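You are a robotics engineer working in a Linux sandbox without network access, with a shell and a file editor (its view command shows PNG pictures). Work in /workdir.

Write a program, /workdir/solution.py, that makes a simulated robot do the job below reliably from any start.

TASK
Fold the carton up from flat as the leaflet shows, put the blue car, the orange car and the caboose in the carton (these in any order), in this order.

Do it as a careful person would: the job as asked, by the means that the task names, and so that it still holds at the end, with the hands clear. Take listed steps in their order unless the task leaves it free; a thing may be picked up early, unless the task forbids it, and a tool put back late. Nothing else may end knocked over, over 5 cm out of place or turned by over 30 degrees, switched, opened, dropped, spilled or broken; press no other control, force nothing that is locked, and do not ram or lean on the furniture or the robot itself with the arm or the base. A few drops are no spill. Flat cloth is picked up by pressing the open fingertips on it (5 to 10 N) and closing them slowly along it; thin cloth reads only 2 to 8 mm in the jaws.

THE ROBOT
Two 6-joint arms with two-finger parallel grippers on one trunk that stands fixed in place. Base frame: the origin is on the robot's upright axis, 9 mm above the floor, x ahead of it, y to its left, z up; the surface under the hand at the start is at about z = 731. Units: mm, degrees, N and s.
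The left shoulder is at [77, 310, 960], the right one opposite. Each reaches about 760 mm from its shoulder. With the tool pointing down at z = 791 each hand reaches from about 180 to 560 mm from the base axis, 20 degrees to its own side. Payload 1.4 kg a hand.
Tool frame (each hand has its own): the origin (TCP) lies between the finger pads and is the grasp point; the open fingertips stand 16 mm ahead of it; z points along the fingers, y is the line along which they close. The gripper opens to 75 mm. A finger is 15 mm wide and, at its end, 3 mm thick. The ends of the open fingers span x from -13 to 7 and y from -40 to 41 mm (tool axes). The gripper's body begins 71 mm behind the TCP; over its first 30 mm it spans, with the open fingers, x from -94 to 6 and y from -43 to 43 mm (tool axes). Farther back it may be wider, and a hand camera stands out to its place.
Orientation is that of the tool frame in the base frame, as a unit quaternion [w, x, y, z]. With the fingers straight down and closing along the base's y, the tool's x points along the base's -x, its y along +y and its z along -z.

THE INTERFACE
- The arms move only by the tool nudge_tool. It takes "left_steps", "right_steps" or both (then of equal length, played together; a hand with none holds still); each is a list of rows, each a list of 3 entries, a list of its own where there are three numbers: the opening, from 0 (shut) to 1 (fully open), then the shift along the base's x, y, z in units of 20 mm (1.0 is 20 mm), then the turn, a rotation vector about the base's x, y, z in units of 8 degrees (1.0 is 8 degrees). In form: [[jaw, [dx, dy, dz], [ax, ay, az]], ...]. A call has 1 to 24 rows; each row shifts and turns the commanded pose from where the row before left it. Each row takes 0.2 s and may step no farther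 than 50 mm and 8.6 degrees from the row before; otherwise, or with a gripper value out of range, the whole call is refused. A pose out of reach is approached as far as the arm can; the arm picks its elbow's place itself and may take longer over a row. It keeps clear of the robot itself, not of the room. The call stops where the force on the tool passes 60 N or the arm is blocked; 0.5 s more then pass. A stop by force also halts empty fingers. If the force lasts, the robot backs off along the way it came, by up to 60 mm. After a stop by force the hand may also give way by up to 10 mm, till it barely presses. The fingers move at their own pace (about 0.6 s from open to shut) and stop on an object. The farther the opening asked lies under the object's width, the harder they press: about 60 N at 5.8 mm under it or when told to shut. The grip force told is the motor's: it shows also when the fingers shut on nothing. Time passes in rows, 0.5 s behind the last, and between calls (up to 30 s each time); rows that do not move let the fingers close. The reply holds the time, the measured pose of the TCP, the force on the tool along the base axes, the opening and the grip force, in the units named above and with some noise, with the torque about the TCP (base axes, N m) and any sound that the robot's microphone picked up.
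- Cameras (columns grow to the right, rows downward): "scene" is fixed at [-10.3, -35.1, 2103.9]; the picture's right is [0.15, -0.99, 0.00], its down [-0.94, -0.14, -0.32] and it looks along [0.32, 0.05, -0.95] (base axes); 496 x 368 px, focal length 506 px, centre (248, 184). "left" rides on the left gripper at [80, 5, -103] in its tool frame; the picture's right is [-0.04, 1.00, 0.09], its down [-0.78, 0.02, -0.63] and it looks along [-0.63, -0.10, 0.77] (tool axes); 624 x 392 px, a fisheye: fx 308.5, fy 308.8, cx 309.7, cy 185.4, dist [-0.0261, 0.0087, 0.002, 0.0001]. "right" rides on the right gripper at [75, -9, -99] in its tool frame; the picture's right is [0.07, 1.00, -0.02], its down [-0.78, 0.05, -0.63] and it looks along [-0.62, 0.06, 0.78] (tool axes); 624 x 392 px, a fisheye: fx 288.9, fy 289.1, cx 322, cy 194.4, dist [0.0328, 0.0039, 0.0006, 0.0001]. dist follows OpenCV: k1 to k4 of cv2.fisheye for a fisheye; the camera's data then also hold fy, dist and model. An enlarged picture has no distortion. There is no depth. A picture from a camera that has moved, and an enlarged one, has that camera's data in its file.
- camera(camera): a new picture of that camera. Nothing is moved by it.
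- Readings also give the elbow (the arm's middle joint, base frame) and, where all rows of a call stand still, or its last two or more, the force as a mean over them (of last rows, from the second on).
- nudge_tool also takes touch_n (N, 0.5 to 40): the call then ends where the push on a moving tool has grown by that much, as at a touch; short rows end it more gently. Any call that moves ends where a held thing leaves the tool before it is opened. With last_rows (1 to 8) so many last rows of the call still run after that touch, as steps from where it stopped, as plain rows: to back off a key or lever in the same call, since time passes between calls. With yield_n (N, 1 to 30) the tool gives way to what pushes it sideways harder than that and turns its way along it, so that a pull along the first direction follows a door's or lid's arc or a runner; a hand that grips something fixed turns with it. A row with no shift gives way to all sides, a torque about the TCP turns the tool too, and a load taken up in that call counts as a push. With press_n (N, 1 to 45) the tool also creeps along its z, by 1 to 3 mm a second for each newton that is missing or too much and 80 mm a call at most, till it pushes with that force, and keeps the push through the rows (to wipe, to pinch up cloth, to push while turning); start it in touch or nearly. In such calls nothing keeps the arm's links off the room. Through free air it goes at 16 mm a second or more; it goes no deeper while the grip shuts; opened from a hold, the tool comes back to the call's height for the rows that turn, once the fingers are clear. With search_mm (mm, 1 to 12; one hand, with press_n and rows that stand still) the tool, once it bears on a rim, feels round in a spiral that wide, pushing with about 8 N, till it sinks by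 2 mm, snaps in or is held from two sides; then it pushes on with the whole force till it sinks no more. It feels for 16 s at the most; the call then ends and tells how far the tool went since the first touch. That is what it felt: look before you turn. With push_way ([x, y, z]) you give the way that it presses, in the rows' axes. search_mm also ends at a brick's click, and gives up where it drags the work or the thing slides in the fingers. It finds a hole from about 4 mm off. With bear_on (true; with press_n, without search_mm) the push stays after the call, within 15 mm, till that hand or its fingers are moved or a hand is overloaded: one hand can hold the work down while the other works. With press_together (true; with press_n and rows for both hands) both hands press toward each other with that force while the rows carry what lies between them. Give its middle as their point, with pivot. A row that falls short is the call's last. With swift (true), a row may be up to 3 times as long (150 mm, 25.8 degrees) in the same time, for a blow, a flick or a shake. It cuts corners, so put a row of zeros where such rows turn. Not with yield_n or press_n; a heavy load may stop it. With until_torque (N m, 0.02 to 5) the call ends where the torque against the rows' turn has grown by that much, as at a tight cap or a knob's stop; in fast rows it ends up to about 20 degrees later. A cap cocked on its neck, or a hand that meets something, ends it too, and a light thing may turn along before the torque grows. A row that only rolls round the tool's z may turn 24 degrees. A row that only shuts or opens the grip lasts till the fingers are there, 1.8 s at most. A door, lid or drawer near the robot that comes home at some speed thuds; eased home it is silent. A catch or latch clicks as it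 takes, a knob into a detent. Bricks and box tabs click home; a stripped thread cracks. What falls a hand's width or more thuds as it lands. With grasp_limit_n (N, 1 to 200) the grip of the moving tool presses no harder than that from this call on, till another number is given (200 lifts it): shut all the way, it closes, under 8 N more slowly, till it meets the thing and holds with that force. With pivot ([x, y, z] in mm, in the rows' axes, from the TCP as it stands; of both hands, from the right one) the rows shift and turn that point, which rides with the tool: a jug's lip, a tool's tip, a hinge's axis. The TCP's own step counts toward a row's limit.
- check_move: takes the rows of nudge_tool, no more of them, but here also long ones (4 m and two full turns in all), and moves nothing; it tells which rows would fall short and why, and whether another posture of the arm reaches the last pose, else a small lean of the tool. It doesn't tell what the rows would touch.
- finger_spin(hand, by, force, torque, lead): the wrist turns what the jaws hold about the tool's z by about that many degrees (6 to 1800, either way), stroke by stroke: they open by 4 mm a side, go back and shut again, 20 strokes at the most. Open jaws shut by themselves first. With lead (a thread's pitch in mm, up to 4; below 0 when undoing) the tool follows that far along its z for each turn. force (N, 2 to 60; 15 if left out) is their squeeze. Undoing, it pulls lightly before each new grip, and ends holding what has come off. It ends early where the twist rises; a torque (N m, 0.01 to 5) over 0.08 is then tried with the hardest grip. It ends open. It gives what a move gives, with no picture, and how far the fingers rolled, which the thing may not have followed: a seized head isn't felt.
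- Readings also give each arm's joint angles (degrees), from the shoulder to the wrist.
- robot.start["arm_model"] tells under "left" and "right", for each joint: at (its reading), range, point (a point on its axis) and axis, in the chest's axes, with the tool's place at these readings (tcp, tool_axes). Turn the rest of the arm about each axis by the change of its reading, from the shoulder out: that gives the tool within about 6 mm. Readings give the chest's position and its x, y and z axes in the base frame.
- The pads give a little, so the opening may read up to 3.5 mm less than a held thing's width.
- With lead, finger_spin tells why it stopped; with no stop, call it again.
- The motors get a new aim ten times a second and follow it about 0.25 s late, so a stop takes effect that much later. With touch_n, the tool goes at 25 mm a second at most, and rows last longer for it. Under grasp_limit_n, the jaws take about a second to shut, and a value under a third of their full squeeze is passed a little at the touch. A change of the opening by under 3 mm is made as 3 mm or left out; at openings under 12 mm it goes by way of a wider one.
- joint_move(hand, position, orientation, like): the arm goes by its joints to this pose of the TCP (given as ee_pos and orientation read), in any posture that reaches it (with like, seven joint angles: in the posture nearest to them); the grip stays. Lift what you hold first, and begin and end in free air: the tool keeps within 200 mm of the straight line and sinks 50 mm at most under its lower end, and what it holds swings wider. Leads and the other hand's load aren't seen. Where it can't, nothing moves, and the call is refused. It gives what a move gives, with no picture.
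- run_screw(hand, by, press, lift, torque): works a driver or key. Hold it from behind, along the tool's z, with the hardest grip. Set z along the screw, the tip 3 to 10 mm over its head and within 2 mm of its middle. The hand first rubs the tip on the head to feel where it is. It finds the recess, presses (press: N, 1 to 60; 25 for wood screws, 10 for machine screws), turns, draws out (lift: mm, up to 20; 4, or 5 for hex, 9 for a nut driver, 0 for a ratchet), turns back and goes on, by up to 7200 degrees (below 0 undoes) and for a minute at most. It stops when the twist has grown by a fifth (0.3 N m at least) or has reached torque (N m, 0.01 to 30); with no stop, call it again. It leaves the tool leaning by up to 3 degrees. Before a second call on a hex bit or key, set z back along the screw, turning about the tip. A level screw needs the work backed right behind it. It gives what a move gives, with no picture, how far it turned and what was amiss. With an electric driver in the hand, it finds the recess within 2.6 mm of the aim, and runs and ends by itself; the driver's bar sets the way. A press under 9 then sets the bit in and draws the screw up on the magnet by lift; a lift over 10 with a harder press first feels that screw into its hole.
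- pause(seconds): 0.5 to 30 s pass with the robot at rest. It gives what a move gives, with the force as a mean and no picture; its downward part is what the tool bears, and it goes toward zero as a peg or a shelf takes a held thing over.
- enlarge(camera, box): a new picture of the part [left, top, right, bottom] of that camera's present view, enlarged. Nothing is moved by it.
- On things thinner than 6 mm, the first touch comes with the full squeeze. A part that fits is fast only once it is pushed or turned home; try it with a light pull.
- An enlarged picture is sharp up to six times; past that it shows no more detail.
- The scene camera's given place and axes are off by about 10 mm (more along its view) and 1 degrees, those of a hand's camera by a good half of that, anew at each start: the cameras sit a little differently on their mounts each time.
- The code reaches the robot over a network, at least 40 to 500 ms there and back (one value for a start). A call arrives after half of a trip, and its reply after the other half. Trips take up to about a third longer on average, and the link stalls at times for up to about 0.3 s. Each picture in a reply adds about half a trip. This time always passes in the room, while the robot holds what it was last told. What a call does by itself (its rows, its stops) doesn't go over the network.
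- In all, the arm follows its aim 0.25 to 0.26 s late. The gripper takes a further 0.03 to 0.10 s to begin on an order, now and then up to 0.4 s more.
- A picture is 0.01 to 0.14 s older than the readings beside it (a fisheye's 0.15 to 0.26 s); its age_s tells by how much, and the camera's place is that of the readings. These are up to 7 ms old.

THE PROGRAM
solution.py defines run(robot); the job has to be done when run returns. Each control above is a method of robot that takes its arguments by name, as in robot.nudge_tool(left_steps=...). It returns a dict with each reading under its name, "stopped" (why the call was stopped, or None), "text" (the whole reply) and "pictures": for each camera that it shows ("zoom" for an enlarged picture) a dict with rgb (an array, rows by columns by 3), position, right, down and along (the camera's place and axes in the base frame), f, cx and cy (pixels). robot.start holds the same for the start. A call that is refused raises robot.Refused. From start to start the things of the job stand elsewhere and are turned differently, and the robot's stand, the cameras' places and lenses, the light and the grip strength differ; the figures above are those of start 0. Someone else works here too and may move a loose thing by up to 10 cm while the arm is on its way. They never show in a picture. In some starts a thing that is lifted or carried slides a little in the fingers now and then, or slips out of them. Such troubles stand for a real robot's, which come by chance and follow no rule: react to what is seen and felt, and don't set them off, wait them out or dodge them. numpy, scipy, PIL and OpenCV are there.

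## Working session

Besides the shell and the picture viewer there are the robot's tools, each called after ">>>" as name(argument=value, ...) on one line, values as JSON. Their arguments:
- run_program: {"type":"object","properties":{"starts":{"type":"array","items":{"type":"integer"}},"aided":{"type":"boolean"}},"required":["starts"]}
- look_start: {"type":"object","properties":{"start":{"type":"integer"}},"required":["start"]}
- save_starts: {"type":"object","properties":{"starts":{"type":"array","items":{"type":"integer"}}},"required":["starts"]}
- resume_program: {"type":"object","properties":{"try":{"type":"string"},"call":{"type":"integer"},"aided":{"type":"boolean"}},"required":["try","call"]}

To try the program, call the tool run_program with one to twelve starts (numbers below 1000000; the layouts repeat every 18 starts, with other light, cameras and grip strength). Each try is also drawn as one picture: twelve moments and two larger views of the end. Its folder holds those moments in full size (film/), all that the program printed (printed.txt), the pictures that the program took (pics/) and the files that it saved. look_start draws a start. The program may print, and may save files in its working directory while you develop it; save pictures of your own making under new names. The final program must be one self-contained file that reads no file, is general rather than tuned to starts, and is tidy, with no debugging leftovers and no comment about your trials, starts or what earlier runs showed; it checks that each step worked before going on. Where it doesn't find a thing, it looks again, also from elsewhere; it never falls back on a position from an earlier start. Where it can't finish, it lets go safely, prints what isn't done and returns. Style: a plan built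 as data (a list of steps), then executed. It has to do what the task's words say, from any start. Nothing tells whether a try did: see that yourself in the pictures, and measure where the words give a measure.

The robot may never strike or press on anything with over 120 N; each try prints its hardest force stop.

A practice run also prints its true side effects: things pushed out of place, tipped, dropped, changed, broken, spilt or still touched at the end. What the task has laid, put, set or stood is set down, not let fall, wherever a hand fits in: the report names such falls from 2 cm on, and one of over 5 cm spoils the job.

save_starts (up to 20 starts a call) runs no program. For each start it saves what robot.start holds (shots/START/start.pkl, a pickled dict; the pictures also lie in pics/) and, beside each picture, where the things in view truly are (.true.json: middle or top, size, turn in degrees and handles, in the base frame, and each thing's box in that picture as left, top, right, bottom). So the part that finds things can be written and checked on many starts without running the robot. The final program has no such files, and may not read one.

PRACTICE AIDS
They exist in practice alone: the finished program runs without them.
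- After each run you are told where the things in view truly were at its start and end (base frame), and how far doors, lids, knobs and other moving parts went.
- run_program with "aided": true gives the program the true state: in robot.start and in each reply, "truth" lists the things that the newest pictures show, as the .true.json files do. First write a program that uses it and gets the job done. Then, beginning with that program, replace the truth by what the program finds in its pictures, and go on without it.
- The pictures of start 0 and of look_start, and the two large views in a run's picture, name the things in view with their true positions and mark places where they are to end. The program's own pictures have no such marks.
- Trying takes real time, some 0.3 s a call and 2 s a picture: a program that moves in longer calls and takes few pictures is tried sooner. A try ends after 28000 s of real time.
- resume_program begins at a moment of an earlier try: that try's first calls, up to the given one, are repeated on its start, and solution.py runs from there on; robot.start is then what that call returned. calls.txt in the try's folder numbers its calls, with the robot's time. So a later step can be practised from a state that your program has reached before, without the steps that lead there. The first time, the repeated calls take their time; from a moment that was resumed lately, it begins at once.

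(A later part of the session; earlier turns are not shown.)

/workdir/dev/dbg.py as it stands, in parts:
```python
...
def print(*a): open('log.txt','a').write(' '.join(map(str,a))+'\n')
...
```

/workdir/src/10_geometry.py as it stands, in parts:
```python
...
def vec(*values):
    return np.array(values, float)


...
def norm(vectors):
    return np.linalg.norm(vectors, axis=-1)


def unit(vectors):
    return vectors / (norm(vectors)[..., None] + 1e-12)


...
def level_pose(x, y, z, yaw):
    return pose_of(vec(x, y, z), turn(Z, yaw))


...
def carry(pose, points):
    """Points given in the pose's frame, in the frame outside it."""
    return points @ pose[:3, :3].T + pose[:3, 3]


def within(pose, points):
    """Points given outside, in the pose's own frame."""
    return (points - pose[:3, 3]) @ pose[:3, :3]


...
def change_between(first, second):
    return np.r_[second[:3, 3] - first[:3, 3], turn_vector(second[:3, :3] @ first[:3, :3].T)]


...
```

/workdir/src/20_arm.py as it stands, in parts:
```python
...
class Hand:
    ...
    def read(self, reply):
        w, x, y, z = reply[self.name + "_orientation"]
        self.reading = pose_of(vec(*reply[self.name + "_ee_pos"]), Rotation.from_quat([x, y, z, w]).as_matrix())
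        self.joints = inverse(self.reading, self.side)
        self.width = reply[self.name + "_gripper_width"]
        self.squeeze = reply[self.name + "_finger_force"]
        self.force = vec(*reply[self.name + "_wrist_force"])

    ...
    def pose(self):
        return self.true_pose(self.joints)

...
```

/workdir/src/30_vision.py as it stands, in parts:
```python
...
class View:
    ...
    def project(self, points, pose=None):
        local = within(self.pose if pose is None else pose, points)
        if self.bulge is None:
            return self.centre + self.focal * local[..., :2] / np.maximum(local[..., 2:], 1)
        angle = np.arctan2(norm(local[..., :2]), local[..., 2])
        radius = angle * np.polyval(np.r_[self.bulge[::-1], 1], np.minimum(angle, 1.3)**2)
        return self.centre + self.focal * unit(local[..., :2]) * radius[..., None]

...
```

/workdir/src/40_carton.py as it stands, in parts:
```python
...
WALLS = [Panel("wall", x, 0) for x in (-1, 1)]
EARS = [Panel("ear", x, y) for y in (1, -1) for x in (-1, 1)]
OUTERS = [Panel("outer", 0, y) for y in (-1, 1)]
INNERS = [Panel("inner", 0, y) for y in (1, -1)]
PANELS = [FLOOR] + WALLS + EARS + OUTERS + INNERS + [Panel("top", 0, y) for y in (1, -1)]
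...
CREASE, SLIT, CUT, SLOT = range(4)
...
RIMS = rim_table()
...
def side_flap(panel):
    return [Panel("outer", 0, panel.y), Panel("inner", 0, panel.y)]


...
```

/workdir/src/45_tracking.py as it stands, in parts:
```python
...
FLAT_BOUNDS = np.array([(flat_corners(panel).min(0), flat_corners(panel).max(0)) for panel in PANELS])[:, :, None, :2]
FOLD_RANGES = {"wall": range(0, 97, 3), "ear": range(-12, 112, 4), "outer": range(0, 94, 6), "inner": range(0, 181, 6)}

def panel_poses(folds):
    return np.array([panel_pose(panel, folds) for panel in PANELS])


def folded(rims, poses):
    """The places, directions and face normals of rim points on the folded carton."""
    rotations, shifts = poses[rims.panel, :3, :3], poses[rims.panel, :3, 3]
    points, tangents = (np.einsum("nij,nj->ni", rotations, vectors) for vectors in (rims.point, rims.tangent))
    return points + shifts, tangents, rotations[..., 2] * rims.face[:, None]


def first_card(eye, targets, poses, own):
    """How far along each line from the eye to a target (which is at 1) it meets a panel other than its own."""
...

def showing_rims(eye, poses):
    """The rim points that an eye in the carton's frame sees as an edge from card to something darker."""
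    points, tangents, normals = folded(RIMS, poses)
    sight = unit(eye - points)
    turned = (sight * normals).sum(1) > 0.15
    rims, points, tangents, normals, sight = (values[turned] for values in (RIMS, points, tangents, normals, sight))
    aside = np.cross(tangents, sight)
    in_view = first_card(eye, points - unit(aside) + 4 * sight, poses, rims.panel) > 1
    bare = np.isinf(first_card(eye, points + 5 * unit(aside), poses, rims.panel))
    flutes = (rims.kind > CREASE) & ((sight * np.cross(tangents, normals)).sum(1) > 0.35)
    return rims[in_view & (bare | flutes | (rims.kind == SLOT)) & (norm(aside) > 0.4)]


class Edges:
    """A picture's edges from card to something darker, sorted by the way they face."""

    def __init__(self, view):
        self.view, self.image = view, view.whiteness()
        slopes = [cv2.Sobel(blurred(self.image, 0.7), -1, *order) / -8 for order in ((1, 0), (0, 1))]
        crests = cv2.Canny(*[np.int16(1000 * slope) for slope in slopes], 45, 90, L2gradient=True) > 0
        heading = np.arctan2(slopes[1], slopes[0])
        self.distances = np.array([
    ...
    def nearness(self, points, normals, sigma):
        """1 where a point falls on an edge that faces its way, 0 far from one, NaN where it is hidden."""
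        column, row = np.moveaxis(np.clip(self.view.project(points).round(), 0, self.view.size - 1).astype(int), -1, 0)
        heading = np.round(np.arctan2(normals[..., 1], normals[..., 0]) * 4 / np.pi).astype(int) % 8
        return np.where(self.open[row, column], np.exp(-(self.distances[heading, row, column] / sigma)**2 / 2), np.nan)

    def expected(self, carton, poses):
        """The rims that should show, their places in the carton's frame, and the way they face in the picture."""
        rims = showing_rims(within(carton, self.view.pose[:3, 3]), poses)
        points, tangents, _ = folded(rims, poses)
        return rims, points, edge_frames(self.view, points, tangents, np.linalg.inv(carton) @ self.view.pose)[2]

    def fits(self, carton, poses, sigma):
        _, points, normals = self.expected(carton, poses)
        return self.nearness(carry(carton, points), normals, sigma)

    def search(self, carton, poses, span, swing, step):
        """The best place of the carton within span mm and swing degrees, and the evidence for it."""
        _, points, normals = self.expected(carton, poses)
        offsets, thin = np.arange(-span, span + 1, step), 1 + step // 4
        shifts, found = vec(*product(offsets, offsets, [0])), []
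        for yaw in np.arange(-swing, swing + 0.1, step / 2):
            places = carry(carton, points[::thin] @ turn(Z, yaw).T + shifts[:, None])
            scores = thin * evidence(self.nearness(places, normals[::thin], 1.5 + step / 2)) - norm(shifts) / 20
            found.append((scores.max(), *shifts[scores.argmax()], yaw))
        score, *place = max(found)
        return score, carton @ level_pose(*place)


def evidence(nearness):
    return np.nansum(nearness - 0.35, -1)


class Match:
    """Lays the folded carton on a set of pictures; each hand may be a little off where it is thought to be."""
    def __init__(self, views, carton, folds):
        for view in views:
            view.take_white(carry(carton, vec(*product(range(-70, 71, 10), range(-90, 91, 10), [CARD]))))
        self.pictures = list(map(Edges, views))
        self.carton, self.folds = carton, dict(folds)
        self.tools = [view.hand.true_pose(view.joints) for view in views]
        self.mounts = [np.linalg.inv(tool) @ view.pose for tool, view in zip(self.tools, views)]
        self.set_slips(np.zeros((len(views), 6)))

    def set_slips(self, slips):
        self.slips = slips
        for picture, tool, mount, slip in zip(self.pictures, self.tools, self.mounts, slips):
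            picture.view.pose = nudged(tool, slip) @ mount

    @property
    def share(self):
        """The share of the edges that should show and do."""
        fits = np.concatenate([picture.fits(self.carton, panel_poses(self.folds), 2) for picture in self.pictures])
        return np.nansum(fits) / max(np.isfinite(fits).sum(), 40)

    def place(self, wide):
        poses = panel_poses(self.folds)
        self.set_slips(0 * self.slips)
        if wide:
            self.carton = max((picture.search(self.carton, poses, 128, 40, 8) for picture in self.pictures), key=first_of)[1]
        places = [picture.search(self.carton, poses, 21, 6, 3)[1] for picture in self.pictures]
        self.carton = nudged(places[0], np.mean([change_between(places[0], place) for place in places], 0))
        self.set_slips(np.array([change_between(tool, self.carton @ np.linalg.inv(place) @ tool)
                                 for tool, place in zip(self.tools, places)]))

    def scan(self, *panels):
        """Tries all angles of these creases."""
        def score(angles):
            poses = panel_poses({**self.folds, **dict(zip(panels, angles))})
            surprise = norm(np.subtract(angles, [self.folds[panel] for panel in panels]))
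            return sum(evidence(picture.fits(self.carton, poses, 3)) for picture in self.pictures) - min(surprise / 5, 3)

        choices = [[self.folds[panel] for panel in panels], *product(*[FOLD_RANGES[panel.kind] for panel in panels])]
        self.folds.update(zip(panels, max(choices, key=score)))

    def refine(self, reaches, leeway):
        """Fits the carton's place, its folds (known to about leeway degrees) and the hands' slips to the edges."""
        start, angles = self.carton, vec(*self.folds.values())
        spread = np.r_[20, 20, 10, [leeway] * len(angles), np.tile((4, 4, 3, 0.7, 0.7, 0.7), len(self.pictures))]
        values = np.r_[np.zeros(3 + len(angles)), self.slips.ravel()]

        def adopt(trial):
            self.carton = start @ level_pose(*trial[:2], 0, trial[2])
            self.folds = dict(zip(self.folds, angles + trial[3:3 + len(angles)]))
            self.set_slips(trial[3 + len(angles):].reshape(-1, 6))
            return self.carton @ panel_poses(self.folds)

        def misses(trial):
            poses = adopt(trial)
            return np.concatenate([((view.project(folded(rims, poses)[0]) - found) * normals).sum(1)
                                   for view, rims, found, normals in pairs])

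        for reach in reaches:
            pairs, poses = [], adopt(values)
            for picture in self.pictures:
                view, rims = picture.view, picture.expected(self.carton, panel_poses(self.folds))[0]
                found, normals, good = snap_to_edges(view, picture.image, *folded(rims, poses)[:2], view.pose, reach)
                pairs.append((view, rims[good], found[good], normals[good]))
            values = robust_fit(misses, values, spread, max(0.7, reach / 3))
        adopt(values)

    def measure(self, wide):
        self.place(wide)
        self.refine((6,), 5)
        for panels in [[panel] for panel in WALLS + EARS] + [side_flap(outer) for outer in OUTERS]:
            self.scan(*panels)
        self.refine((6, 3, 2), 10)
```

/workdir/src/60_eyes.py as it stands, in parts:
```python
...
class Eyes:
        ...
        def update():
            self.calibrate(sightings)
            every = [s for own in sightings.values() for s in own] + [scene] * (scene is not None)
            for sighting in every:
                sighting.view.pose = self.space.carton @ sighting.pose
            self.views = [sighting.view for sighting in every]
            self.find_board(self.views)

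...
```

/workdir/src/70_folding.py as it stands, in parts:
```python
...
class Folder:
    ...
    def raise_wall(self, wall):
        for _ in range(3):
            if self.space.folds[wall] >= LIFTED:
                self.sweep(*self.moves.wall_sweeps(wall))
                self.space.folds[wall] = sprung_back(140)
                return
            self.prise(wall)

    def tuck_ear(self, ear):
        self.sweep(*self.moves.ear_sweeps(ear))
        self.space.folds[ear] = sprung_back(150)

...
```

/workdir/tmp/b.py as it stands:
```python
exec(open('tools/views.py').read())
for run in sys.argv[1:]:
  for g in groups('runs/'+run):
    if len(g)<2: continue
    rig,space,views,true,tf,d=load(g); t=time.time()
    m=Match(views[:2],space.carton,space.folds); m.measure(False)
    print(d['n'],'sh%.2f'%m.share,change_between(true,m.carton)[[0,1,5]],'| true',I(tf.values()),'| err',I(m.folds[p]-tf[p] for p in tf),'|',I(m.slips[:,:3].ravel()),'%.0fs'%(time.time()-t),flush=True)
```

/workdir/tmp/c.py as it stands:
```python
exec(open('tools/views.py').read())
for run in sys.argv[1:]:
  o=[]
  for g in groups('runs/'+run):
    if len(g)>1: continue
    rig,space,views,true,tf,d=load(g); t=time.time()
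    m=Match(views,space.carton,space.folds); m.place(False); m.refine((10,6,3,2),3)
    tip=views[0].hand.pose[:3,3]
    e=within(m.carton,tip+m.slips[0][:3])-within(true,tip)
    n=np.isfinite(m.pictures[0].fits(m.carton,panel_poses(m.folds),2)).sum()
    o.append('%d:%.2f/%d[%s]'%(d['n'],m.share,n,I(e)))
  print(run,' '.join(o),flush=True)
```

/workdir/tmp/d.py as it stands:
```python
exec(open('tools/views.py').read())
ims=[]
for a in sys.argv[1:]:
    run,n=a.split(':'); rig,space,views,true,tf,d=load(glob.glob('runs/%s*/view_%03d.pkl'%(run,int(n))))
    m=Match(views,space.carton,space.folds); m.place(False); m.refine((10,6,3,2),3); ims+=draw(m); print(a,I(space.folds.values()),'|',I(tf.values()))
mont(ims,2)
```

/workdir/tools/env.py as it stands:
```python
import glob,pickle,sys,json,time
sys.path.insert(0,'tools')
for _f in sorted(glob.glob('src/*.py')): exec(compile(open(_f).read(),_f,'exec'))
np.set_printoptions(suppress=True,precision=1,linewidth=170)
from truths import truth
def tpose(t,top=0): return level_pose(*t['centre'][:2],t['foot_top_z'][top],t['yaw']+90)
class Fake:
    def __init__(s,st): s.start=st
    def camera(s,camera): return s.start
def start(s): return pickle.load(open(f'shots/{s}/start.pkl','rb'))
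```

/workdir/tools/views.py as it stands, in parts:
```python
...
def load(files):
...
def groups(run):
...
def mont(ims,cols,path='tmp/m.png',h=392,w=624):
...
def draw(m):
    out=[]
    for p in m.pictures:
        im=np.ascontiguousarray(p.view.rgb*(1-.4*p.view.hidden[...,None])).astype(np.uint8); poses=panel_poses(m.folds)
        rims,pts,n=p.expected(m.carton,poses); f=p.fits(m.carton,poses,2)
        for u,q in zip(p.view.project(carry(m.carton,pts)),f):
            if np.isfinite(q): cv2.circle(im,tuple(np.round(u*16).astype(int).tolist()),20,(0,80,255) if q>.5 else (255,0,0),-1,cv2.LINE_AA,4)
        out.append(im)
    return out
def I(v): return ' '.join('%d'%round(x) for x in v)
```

View /workdir/tmp/m.png

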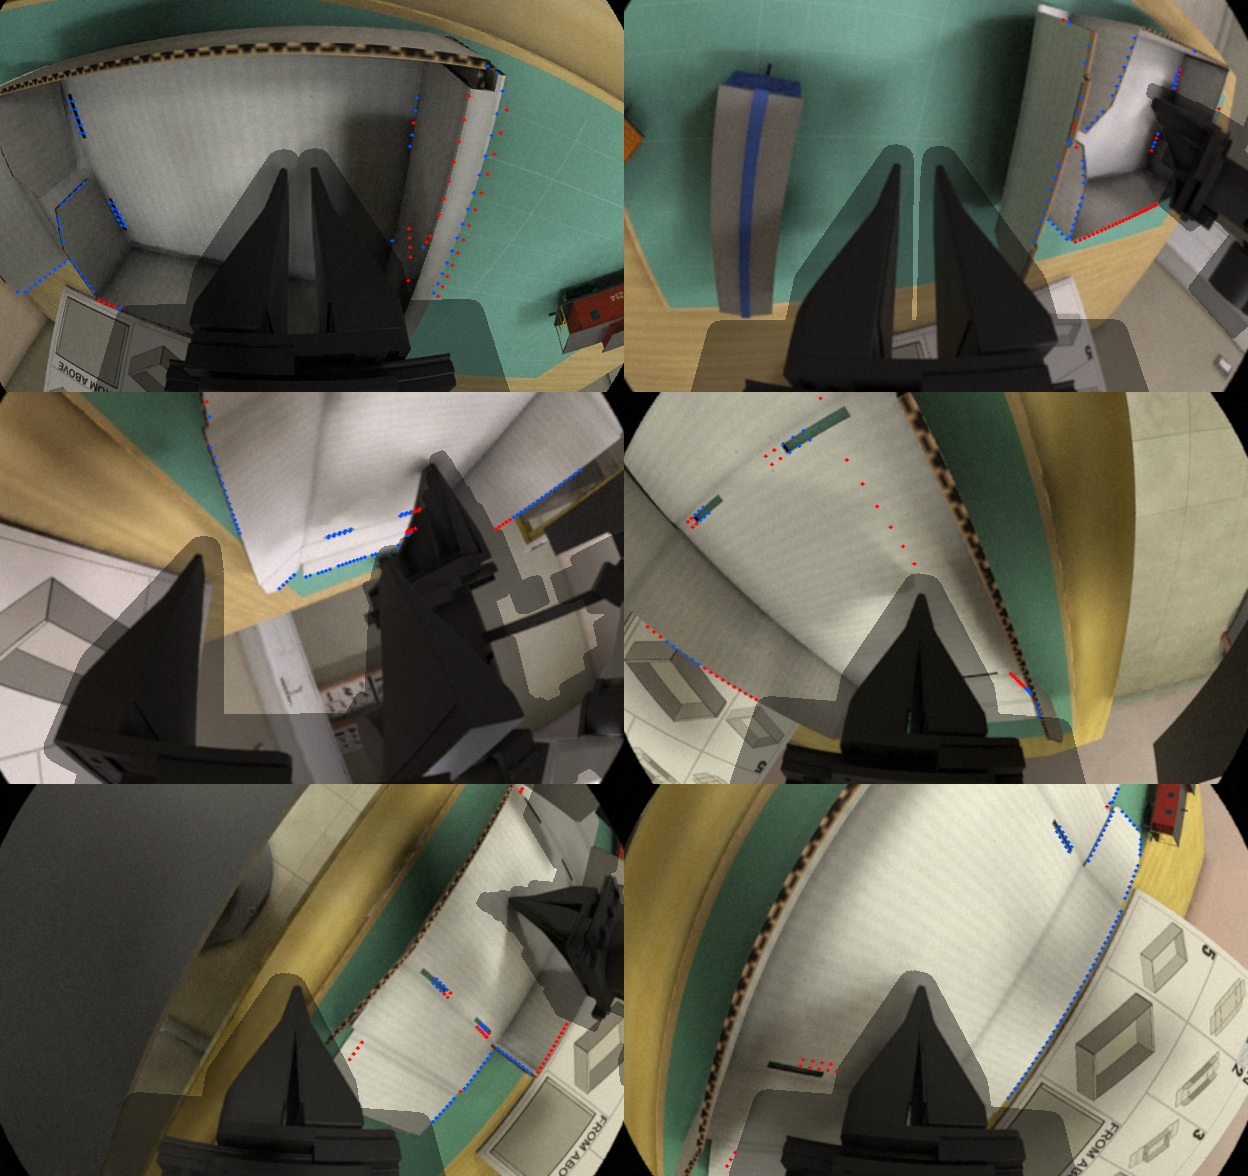

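```bash
cd /workdir && python3 - <<'EOF'
p='src/45_tracking.py'; s=open(p).read()
i=s.index('def showing_rims'); j=s.index('class Edges')
s=s[:i]+'''def showing_rims(eye, folds):
    """The rim points that an eye in the carton's frame sees as an edge from card to something darker."""
    poses = panel_poses(folds)
    points, tangents, normals = folded(RIMS, poses)
    sight = unit(eye - points)
    aside = np.cross(tangents, sight)
    turned = (sight * normals).sum(1) > 0.12
    flutes = (RIMS.kind > CREASE) & ((sight * np.cross(tangents, normals)).sum(1) > 0.35)
    slot = RIMS.kind == SLOT
    likely = (turned | flutes & ~slot & (points[:, 2] > 15)) & (norm(aside) > 0.4)
    for inner in INNERS:
        if folds[inner] > ROLLED:
            likely &= ~(ROLLED_IN & (RIMS.point[:, 1] * inner.y > 0))
    rims, places, aside = RIMS[likely], points[likely], unit(aside[likely])
    in_view = first_card(eye, places - aside + 4 * sight[likely], poses, rims.panel) > 1
    card_left, card_right = (np.isfinite(first_card(eye, places + k * aside, poses, rims.panel)) for k in (-5, 5))
    showing = in_view & (turned[likely] | card_left) & ((flutes | slot)[likely] | ~card_right)
    return rims[showing], places[showing], tangents[likely][showing]


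'''+s[j:]
s=s.replace('''FOLD_RANGES =''','''ROLLED_IN = np.array([panel.kind in ("floor", "ear", "inner") for panel in PANELS])[RIMS.panel]
ROLLED = 160.0
FOLD_RANGES =''')
s=s.replace('''    def expected(self, carton, poses):''','''    def expected(self, carton, folds):''')
s=s.replace('''        rims = showing_rims(within(carton, self.view.pose[:3, 3]), poses)
        points, tangents, _ = folded(rims, poses)
''','''        rims, points, tangents = showing_rims(within(carton, self.view.pose[:3, 3]), folds)
''')
s=s.replace("def fits(self, carton, poses, sigma)","def fits(self, carton, folds, sigma)").replace("def search(self, carton, poses,","def search(self, carton, folds,").replace("self.expected(carton, poses)","self.expected(carton, folds)")
s=s.replace("picture.fits(self.carton, panel_poses(self.folds), 2)","picture.fits(self.carton, self.folds, 2)")
s=s.replace("        poses = panel_poses(self.folds)\n        self.set_slips","        self.set_slips").replace("picture.search(self.carton, poses,","picture.search(self.carton, self.folds,")
s=s.replace("poses = panel_poses({**self.folds, **dict(zip(panels, angles))})","folds = {**self.folds, **dict(zip(panels, angles))}").replace("picture.fits(self.carton, poses, 3)","picture.fits(self.carton, folds, 3)")
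s=s.replace("picture.expected(self.carton, panel_poses(self.folds))","picture.expected(self.carton, self.folds)")
s=s.replace('''    def refine(self, reaches, leeway):
        """Fits the carton's place, its folds (known to about leeway degrees) and the hands' slips to the edges."""''','''    def refine(self, reaches, leeway):
        """Fits the carton's place and folds (known to about leeway mm and degrees) and the hands' slips to the edges."""''')
s=s.replace("np.r_[20, 20, 10, [leeway] * len(angles),","np.r_[leeway, leeway, leeway / 3, [leeway] * len(angles),")
s=s.replace("self.refine((6,), 5)","self.refine((8, 4), 5)")
open(p,'w').write(s)
p='tools/views.py'; s=open(p).read(); s=s.replace("poses=panel_poses(m.folds)","poses=m.folds"); open(p,'w').write(s)
EOF
sed -i 's/m.place(False); m.refine((10,6,3,2),3)/m.refine((12,8,4,2),2)/; s/panel_poses(m.folds)/m.folds/' tmp/c.py tmp/d.py; export OMP_NUM_THREADS=1; time python3 tmp/c.py 058_start8 057_start10 055_start0; python3 tmp/b.py 058_start8 057_start10
```

```text
058_start8 61:0.97/93[-2 -1 0] 72:0.76/81[-5 -7 -4] 83:0.96/94[2 0 2] 89:0.97/88[-7 4 -4] 107:0.95/109[-4 -2 3] 118:0.94/75[2 3 -3] 131:0.96/88[-5 3 0] 139:0.79/85[-6 -2 3] 157:0.90/90[-2 -5 -2] 164:0.84/136[-1 0 0] 180:0.93/101[2 1 0] 187:0.88/178[-5 -3 -1] 205:0.91/102[1 1 0] 210:0.80/33[-7 -2 0] 228:0.99/80[-3 1 -1] 245:0.90/65[1 -3 2] 252:0.96/44[-5 2 0] 270:0.90/109[-6 -3 1] 278:0.95/144[-3 0 1] 303:0.98/86[-2 4 0] 320:0.90/139[-4 4 1] 328:0.88/141[-7 1 3] 350:0.87/116[-6 -4 2] 358:0.93/150[0 0 2] 368:0.77/150[-2 0 1] 396:0.79/110[-2 1 -1] 403:0.69/119[0 5 -1]
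057_start10 44:0.64/103[3 6 -7] 54:0.24/105[12 0 2] 64:0.95/113[0 -5 1] 72:0.92/119[-7 3 -4] 87:0.96/109[-4 2 -1] 101:0.76/72[0 2 0] 109:0.42/82[-18 -1 1] 121:0.72/120[-8 -6 -4] 128:0.93/98[4 4 -2] 143:0.74/62[-1 -6 -2] 150:0.89/93[-4 1 3] 166:0.94/153[1 -4 -1] 171:0.84/147[-7 -3 0] 186:0.90/72[-7 4 2] 193:0.98/67[-2 -3 1] 205:0.93/126[-4 5 2] 219:0.92/90[-5 4 2] 233:0.91/92[-1 2 0] 246:0.91/90[0 5 0] 252:0.80/96[-7 -11 -6] 267:0.89/143[-3 -3 0] 274:0.92/146[-2 -1 2] 293:0.93/133[-8 2 0] 300:0.89/179[-5 -1 1] 320:0.92/142[-2 1 1] 326:0.89/143[-6 -1 -1]
055_start0 247:0.80/109[-5 -4 4] 254:0.89/155[0 -4 5] 263:0.53/154[-2 5 -4] 293:0.83/123[-3 2 2] 300:0.89/126[-8 3 3]
104 sh0.95 [-1.1 -0.3  0. ] | true 75 0 -8 0 -8 0 0 0 0 0 | err 0 0 2 0 0 0 0 -1 2 1 | 0 -1 1 0 1 -1 6s
154 sh0.96 [-0.1  1.1  0.4] | true 74 73 -8 -1 -8 -1 0 0 0 0 | err 0 1 0 0 0 -1 0 0 1 1 | 0 0 1 0 0 -1 6s
177 sh0.96 [ 0.1 -0.4  0.3] | true 65 73 85 -1 -8 -1 0 0 0 0 | err 0 1 0 0 1 0 -1 0 1 2 | 1 0 1 -1 0 -2 6s
202 sh0.94 [-0.2  1.   0.3] | true 59 73 85 -1 80 -1 0 0 0 0 | err 0 1 0 0 0 -1 0 0 1 0 | 0 0 1 0 0 -2 6s
223 sh0.96 [0.1 1.6 0.4] | true 59 60 85 -1 80 81 0 0 0 0 | err 0 1 0 1 0 0 1 -1 2 -1 | 0 0 0 0 0 -1 6s
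242 sh0.93 [-1.5 -0.7  0.2] | true 76 60 85 -1 80 80 0 0 0 0 | err 0 0 0 0 0 0 0 0 1 0 | 0 0 0 0 0 0 5s
267 sh0.94 [-0.5 -0.6  0.2] | true 76 59 85 80 80 80 0 0 0 0 | err 0 0 0 0 0 0 0 0 0 1 | 1 0 0 -1 0 -1 5s
298 sh0.94 [-0.5 -2.2  0.2] | true 76 59 85 79 80 80 0 31 40 0 | err 0 0 0 0 0 0 0 3 -3 0 | 1 0 1 -1 0 0 5s
317 sh0.84 [-0.1 -0.9  0.6] | true 76 59 85 79 80 80 1 31 40 0 | err 0 0 0 0 0 0 0 -8 14 0 | 1 0 1 -1 0 0 5s
347 sh0.92 [-0.4 -1.1  0.2] | true 76 60 85 79 80 80 31 30 40 39 | err 0 -1 0 0 0 0 3 3 -2 -2 | 1 0 1 -1 0 0 5s
393 sh0.90 [ 0.1 -2.7 -0.1] | true 87 90 90 90 80 86 28 90 179 39 | err 0 -1 0 0 0 0 2 -1 4 -2 | 1 -1 2 -1 1 -2 5s
438 sh0.79 [ 0.1 -2.  -0. ] | true 89 90 90 90 90 90 90 90 179 179 | err 0 -1 0 0 -4 -11 -4 1 5 -114 | 0 1 1 0 -1 -2 5s
85 sh0.96 [-1.1 -0.1  0.5] | true 76 0 -10 0 -10 0 0 0 0 0 | err 0 0 4 0 0 0 0 0 0 2 | 0 -1 1 0 1 0 6s
99 sh0.97 [-1.6 -0.2  0.1] | true 76 0 -10 0 -10 0 0 0 0 0 | err 0 0 9 1 0 0 -1 0 1 2 | 1 -1 1 -1 1 0 5s
140 sh0.96 [-2.2  0.4  0.4] | true 76 76 -10 -7 -10 -7 0 0 0 0 | err 0 0 0 1 0 1 0 0 2 1 | 0 0 -1 0 0 0 6s
164 sh0.96 [-1.7 -1.1  0.3] | true 76 64 -10 82 -10 -7 0 0 0 0 | err 0 -1 1 0 0 1 0 0 0 1 | 2 1 0 -2 -1 0 5s
184 sh0.94 [-1.3 -0.5  0.3] | true 60 64 86 82 -6 -7 0 0 0 0 | err 0 -1 0 0 1 1 0 0 1 2 | 2 1 -1 -1 -1 0 6s
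203 sh0.92 [-1.4  1.   0.4] | true 60 60 86 82 -6 83 0 0 0 0 | err 0 -1 0 0 0 0 0 0 1 1 | 0 0 0 0 0 -1 5s
217 sh0.93 [-0.9 -1.3  0.3] | true 60 60 86 82 -6 83 0 0 0 0 | err 0 -1 0 0 0 0 1 0 1 -1 | 1 0 1 -1 0 1 5s
231 sh0.94 [-1.9 -1.1  0.3] | true 60 60 86 82 -6 82 0 0 0 0 | err 0 0 0 0 0 0 0 0 0 1 | 0 1 0 0 -1 -1 6s
244 sh0.92 [-1.9 -0.8  0.3] | true 60 60 85 82 -6 82 0 0 0 0 | err 1 -1 0 0 1 0 0 0 1 0 | 1 0 0 -1 0 0 6s
265 sh0.91 [-1.6 -1.2  0.2] | true 60 60 85 82 82 82 0 0 0 0 | err 0 0 0 0 0 0 0 0 2 0 | 1 0 -1 -1 0 0 6s
291 sh0.87 [-1.9 -0.7  0. ] | true 77 60 86 82 82 82 0 30 37 0 | err 0 0 0 0 0 0 1 3 12 -1 | 1 0 0 -1 0 0 6s
318 sh0.91 [-3.8  0.8  1. ] | true 77 60 86 82 82 82 0 29 37 56 | err 0 0 0 0 0 0 2 3 -3 0 | 1 1 -3 -1 -1 0 5s
344 sh0.93 [-0.9 -0.   0.8] | true 77 61 86 82 70 82 0 28 37 30 | err 1 -1 0 0 0 0 2 2 -1 -2 | 1 -1 1 -1 1 0 5s
real	0m6.521s
user	0m6.372s
sys	0m0.211s
```

```bash
cd /workdir && cat > tmp/e.py <<'EOF'
exec(open('tools/views.py').read())
ims=[]
for a in sys.argv[1:]:
    run,n=a.split(':'); n=int(n); g=[x for x in groups(glob.glob('runs/%s*'%run)[0]) if x[-1].endswith('_%03d.pkl'%n)][0]
    rig,space,views,true,tf,d=load(g)
    m=Match(views[:2],space.carton,space.folds); m.measure(False); ims+=draw(m); print(a,I(m.folds.values()),'|',I(tf.values()))
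mont(ims,2)
EOF
python3 tmp/e.py 058_start8:438 058_start8:317
```

```text
058_start8:438 89 89 90 90 86 79 85 91 184 65 | 89 90 90 90 90 90 90 90 179 179
058_start8:317 76 59 86 79 80 80 1 23 55 0 | 76 59 85 79 80 80 1 31 40 0
```

View /workdir/tmp/m.png

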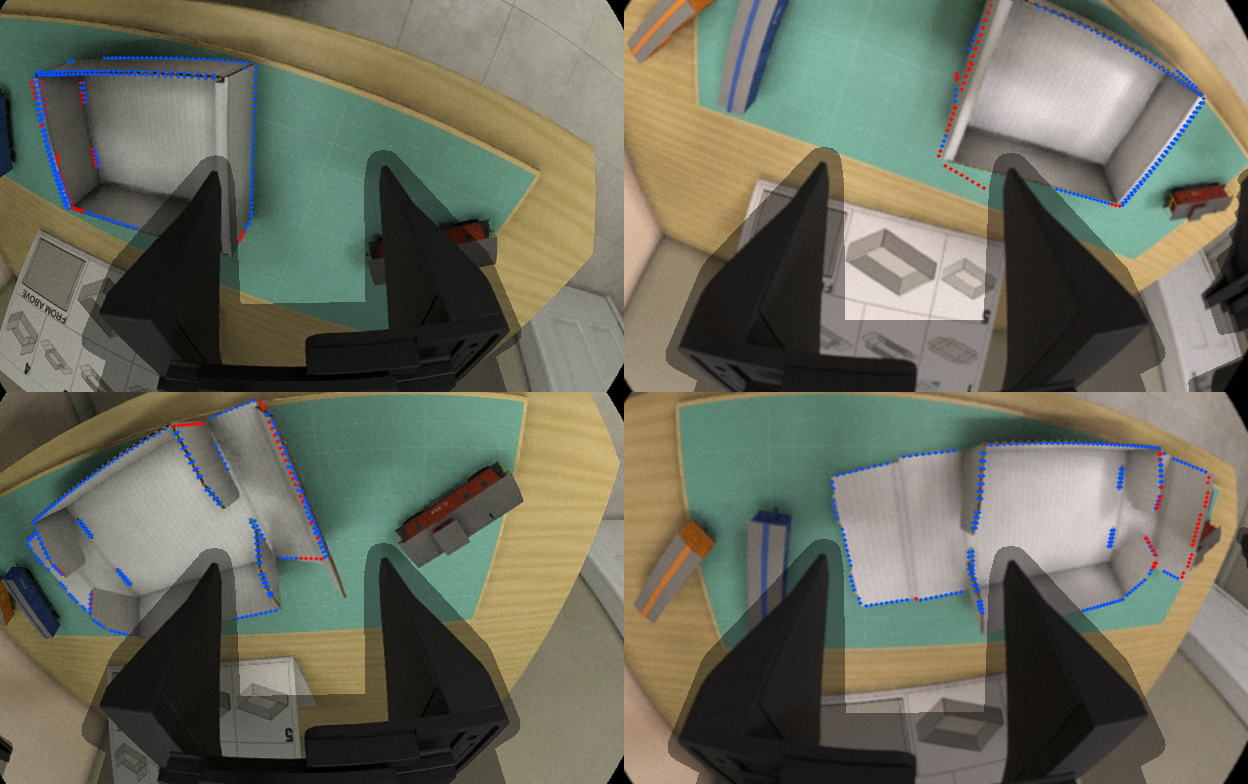

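```bash
cd /workdir && python3 - <<'EOF'
p='src/45_tracking.py'; s=open(p).read()
i=s.index('    def fits(self, carton'); j=s.index('    def search(self')
s=s[:i]+'''    def tally(self, carton, folds, sigma):
        """For each panel, how much edge is found and how much should show; rims that overlap count once."""
        rims, points, normals = self.expected(carton, folds)
        fits = self.nearness(carry(carton, points), normals, sigma)
        seen = np.isfinite(fits)
        pixels = self.view.project(carry(carton, points[seen]))
        weights = 1 / np.exp(-cdist(pixels, pixels, "sqeuclidean") / 18).sum(1)
        return np.array([np.bincount(rims.panel[seen], amounts, len(PANELS)) for amounts in (weights * fits[seen], weights)])

'''+s[j:]
s=s.replace('''thin * evidence(self.nearness(places, normals[::thin], 1.5 + step / 2)) - norm(shifts) / 20''','''thin * np.nansum(self.nearness(places, normals[::thin], 1.5 + step / 2) - 0.4, -1) - norm(shifts) / 20''')
s=s.replace('''def evidence(nearness):
    return np.nansum(nearness - 0.35, -1)


''','')
i=s.index('    @property\n    def share'); j=s.index('    def place(self')
s=s[:i]+'''    def tally(self, folds, sigma, panels=PANELS):
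        amounts = sum(picture.tally(self.carton, folds, sigma) for picture in self.pictures)
        return amounts[:, list(map(PANELS.index, panels))].sum(1)

    def share(self, panels=PANELS):
        """The share of the edges that should show and do."""
        found, due = self.tally(self.folds, 2, panels)
        return found / max(due, 12)

'''+s[j:]
i=s.index('    def scan(self'); j=s.index('    def refine(self')
s=s[:i]+'''    def scan(self, panels):
        """Tries all angles of these creases, coarsely and then finely."""
        expected = vec(*[self.folds[panel] for panel in panels])

        def ranked(choices, sigma):
            def score(angles):
                found, due = self.tally({**self.folds, **dict(zip(panels, angles))}, sigma)
                return found - due / 2 - min(norm(angles - expected) / 8, 8 if expected[-1] > ROLLED else 2)
            return sorted(choices, key=score, reverse=True)

        coarse = ranked(vec(*product(*[FOLD_RANGES[panel.kind] for panel in panels])), 5)[:3]
        steps = vec(*product((0, -2, 2, -4, 4), repeat=len(panels)))
        self.folds.update(zip(panels, ranked(np.vstack([angles + steps for angles in [expected, *coarse]]), 2.5)[0]))

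'''+s[j:]
s=s.replace('''        for panels in [[panel] for panel in WALLS + EARS] + [side_flap(outer) for outer in OUTERS]:
            self.scan(*panels)
''','''        for panels in [[wall] for wall in WALLS] + list(map(side_flap, OUTERS)) + [[ear] for ear in EARS]:
            if self.share(panels) < 0.8:
                self.scan(panels)
''')
open(p,'w').write(s)
EOF
sed -i 's/m.share,/m.share(),/' tmp/b.py tmp/c.py
cat > tmp/f.py <<'EOF'
# robustness: wrong folds (those of the previous/next look) and shifted pose
exec(open('tools/views.py').read())
rng=np.random.default_rng(1); wide=int(sys.argv[1])
for run in sys.argv[2:]:
  gs=[g for g in groups('runs/'+run) if len(g)>1]; tfs=[load(g)[4] for g in gs]; o=[]
  for k,g in enumerate(gs):
    for j in (k-1,k+1):
      if not 0<=j<len(gs): continue
      rig,space,views,true,tf,d=load(g); t=time.time()
      guess=true@level_pose(*rng.uniform(-1,1,4)*((90,90,0,25) if wide else (14,14,0,4)))
      m=Match(views[:2],guess,tfs[j]); m.measure(wide)
      e=change_between(true,m.carton)[[0,1,5]]; fe=vec(*[m.folds[p]-tf[p] for p in tf])
      o.append('%.2f'%m.share())
      if np.abs(fe).max()>6 or np.abs(e).max()>5: print(d['n'],j-k,'sh%.2f'%m.share(),e,'| true',I(tf.values()),'| err',I(fe),'%.0fs'%(time.time()-t),flush=True)
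  print(run,' '.join(o))
EOF
export OMP_NUM_THREADS=1; (python3 tmp/f.py 1 058_start8 057_start10 > tmp/f1.txt 2>&1 &); time python3 tmp/f.py 0 058_start8 057_start10; sleep 40; cat tmp/f1.txt
```

```text
154 1 sh0.89 [-5.1  2.5  1.1] | true 74 73 -8 -1 -8 -1 0 0 0 0 | err -1 0 2 1 0 -4 2 1 -3 -3 1s
393 -1 sh0.90 [ 0.4 -2.4 -0.1] | true 87 90 90 90 80 86 28 90 179 39 | err 0 -1 -6 -8 0 0 2 -1 1 -1 5s
438 -1 sh0.89 [-0.2 -1.9 -0. ] | true 89 90 90 90 90 90 90 90 179 179 | err 0 -1 0 0 -78 -8 0 1 5 -44 5s
058_start8 0.95 0.96 0.89 0.96 0.96 0.95 0.95 0.96 0.96 0.94 0.94 0.95 0.95 0.94 0.94 0.93 0.93 0.93 0.93 0.90 0.90 0.89
99 -1 sh0.96 [-1.6 -0.2  0.1] | true 76 0 -10 0 -10 0 0 0 0 0 | err 0 0 9 1 0 0 -1 0 0 2 1s
99 1 sh0.87 [-1.4  0.4  0.1] | true 76 0 -10 0 -10 0 0 0 0 0 | err 0 78 9 4 0 -4 -1 2 -1 2 1s
164 1 sh0.80 [-1.8 -1.7  1.5] | true 76 64 -10 82 -10 -7 0 0 0 0 | err -16 -1 4 -1 3 0 -1 3 -6 4 5s
291 -1 sh0.84 [-2.  -0.6 -0.1] | true 77 60 86 82 82 82 0 30 37 0 | err -24 0 -3 0 -3 0 0 0 1 0 5s
057_start10 0.96 0.96 0.87 0.96 0.96 0.96 0.80 0.94 0.94 0.93 0.93 0.93 0.93 0.95 0.95 0.92 0.92 0.92 0.92 0.84 0.93 0.92 0.93 0.93
393 -1 sh0.91 [-0.  -1.8  0. ] | true 87 90 90 90 80 86 28 90 179 39 | err 0 1 -1 -8 0 0 2 -1 -16 -2 6s
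438 -1 sh0.89 [-0.1 -1.9 -0. ] | true 89 90 90 90 90 90 90 90 179 179 | err 0 -1 0 0 -78 -7 -1 1 5 -43 6s
058_start8 0.95 0.96 0.96 0.96 0.96 0.95 0.95 0.96 0.96 0.94 0.94 0.95 0.95 0.94 0.94 0.93 0.93 0.93 0.93 0.91 0.90 0.89
99 -1 sh0.96 [-1.6 -0.1  0.1] | true 76 0 -10 0 -10 0 0 0 0 0 | err 0 0 9 1 0 0 -1 0 1 2 1s
99 1 sh0.88 [-1.4  0.5  0.1] | true 76 0 -10 0 -10 0 0 0 0 0 | err 0 79 1 4 0 -4 0 1 -1 1 2s
164 1 sh0.80 [-0.9 -1.6  1.5] | true 76 64 -10 82 -10 -7 0 0 0 0 | err -16 -1 5 -1 3 0 -1 2 -4 3 5s
291 -1 sh0.84 [-2.  -0.6 -0. ] | true 77 60 86 82 82 82 0 30 37 0 | err -24 0 -4 0 -3 0 0 0 1 1 5s
057_start10 0.96 0.96 0.88 0.96 0.96 0.95 0.80 0.94 0.94 0.92 0.92 0.93 0.93 0.95 0.95 0.92 0.92 0.92 0.92 0.84 0.93 0.92 0.93 0.94
real	1m35.666s
user	1m34.499s
sys	0m0.353s
```

```bash
cd /workdir && python3 tmp/e.py 057_start10:99 057_start10:164 057_start10:291
```

```text
Traceback (most recent call last):
  File "/workdir/tmp/e.py", line 6, in <module>
    m=Match(views[:2],space.carton,space.folds); m.measure(False); ims+=draw(m); print(a,I(m.folds.values()),'|',I(tf.values()))
                                                                        ~~~~^^^
  File "<string>", line 44, in draw
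AttributeError: 'Edges' object has no attribute 'fits'
```

View /workdir/tmp/m.png

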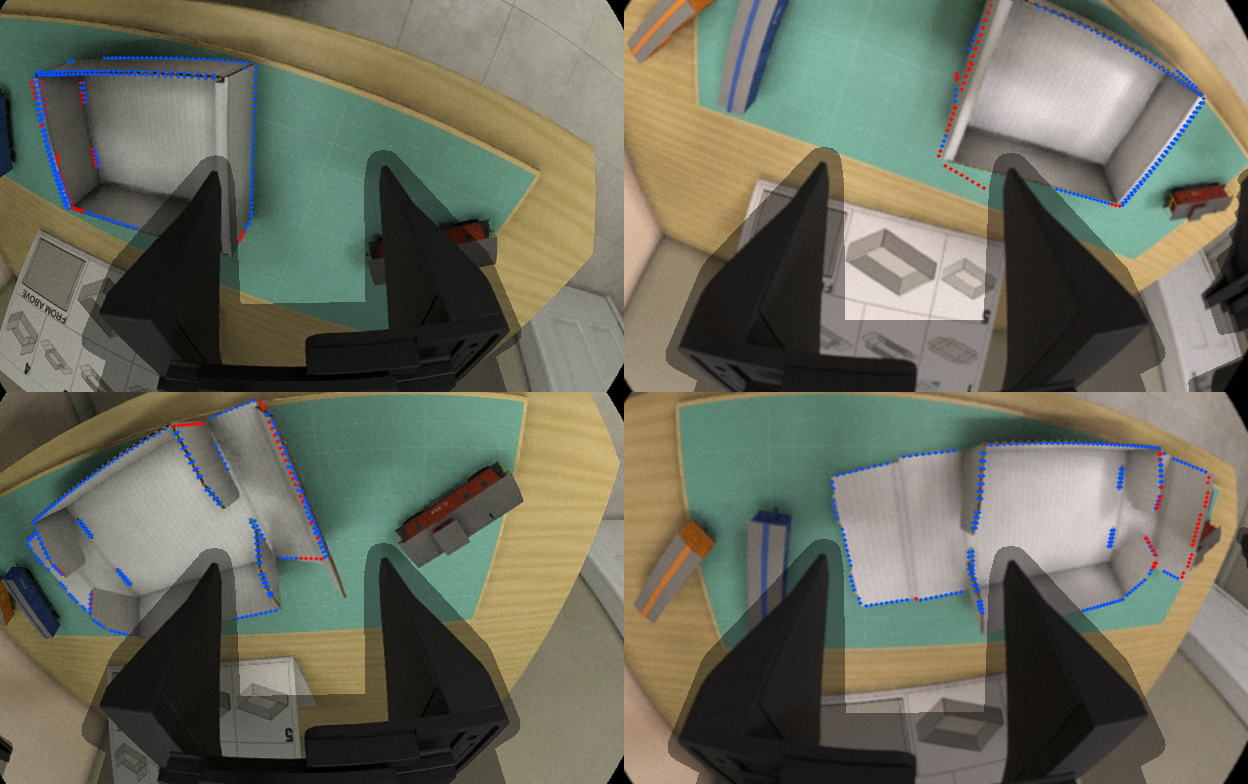

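```bash
cd /workdir && sed -i 's/f=p.fits(m.carton,poses,2)/f=p.nearness(carry(m.carton,pts),n,2)/' tools/views.py && python3 tmp/e.py 057_start10:99 057_start10:291 && echo ok
```

```text
057_start10:99 76 0 -1 1 -10 1 0 0 1 2 | 76 0 -10 0 -10 0 0 0 0 0
057_start10:291 78 60 86 82 82 82 1 34 49 -1 | 77 60 86 82 82 82 0 30 37 0
ok
```

View /workdir/tmp/m.png

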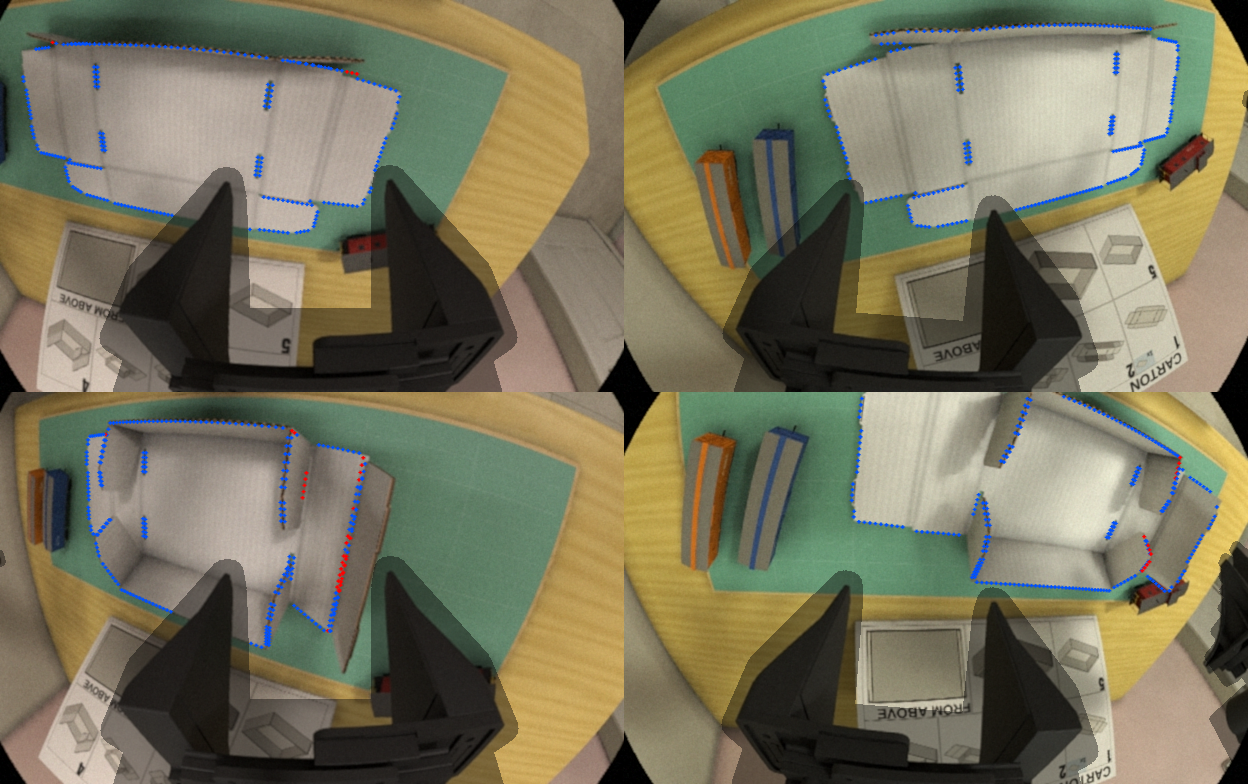

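```bash
cd /workdir && python3 - <<'EOF'
p='src/45_tracking.py'; s=open(p).read()
s=s.replace('''        coarse = ranked(vec(*product(*[FOLD_RANGES[panel.kind] for panel in panels])), 5)[:3]
''','''        choices = vec(*product(*[FOLD_RANGES[panel.kind] for panel in panels]))
        if len(panels) > 1 and self.share(panels) > 0.8:
            choices = choices[norm(choices - expected) < 25]
        coarse = ranked(choices, 5)[:2]
''')
i=s.index("        for panels in [[wall] for wall in WALLS]")
s=s[:i]+'''        for _ in range(3):
            before = dict(self.folds)
            for panels in [[panel] for panel in WALLS + EARS] + list(map(side_flap, OUTERS)):
                self.scan(panels)
            self.refine((6, 3, 2), 10)
            if max(abs(self.folds[panel] - before[panel]) for panel in before) < 8:
                break


'''
open(p,'w').write(s)
EOF
export OMP_NUM_THREADS=1; (python3 tmp/f.py 1 058_start8 058_start2 > tmp/f1.txt 2>&1 &); time python3 tmp/f.py 0 057_start10 057_start8; cat tmp/f1.txt
```

```text
99 -1 sh0.97 [-1.6 -0.2  0.1] | true 76 0 -10 0 -10 0 0 0 0 0 | err 0 0 9 1 0 0 -1 0 1 2 3s
140 -1 sh0.86 [-2.   0.5  0.4] | true 76 76 -10 -7 -10 -7 0 0 0 0 | err 0 -56 0 19 0 10 0 0 1 1 7s
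164 1 sh0.80 [-1.6 -1.7  1.5] | true 76 64 -10 82 -10 -7 0 0 0 0 | err -16 -2 5 -1 2 1 0 4 -8 3 15s
057_start10 0.96 0.97 0.97 0.86 0.96 0.95 0.80 0.94 0.94 0.93 0.93 0.93 0.93 0.95 0.95 0.92 0.92 0.92 0.92 0.93 0.93 0.94 0.94 0.94
169 1 sh0.95 [0.4 0.4 0.5] | true 62 61 86 -1 -6 78 0 0 0 0 | err 0 0 0 1 -10 0 1 0 1 -2 5s
057_start8 0.97 0.96 0.96 0.95 0.95 0.95 0.95 0.96
393 -1 sh0.91 [-0.3 -1.8  0. ] | true 87 90 90 90 80 86 28 90 179 39 | err 0 0 -3 -2 0 0 2 -1 -10 -3 12s
438 -1 sh0.84 [-0.3 -2.4 -0. ] | true 89 90 90 90 90 90 90 90 179 179 | err 0 -1 0 0 -4 -7 0 1 8 -43 10s
058_start8 0.95 0.96 0.96 0.96 0.96 0.95 0.95 0.96 0.96 0.94 0.94 0.95 0.95 0.94 0.94 0.93 0.93 0.93 0.93 0.91 0.90 0.84
176 1 sh0.97 [7.1 3.7 1.6] | true 11 0 0 0 0 0 0 0 0 0 | err -1 0 0 0 1 0 0 0 1 1 5s
214 -1 sh0.97 [9.6 5.5 1.9] | true 11 1 0 0 0 0 0 0 0 0 | err 0 0 0 1 0 0 -1 0 1 2 3s
214 1 sh0.97 [9.6 5.5 1.9] | true 11 1 0 0 0 0 0 0 0 0 | err 0 1 0 1 0 0 -1 0 0 2 3s
251 -1 sh0.97 [8.3 5.1 1.1] | true 21 1 0 0 0 0 0 0 0 0 | err 0 0 0 1 1 0 -1 0 1 2 3s
251 1 sh0.97 [8.1 5.1 1.1] | true 21 1 0 0 0 0 0 0 0 0 | err 0 0 0 1 1 0 -1 0 1 2 6s
277 -1 sh0.97 [7.1 4.8 1.2] | true 76 1 -6 0 -6 0 0 0 0 0 | err 0 0 0 1 0 0 -1 0 0 1 6s
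277 1 sh0.96 [7.2 4.8 1.2] | true 76 1 -6 0 -6 0 0 0 0 0 | err 0 0 -1 1 0 0 0 0 0 1 3s
295 -1 sh0.90 [11.3  3.4  2. ] | true 76 0 -6 0 -6 0 1 0 0 0 | err -1 0 0 0 0 1 0 0 1 1 6s
real	3m18.185s
user	3m16.710s
sys	0m0.196s
```

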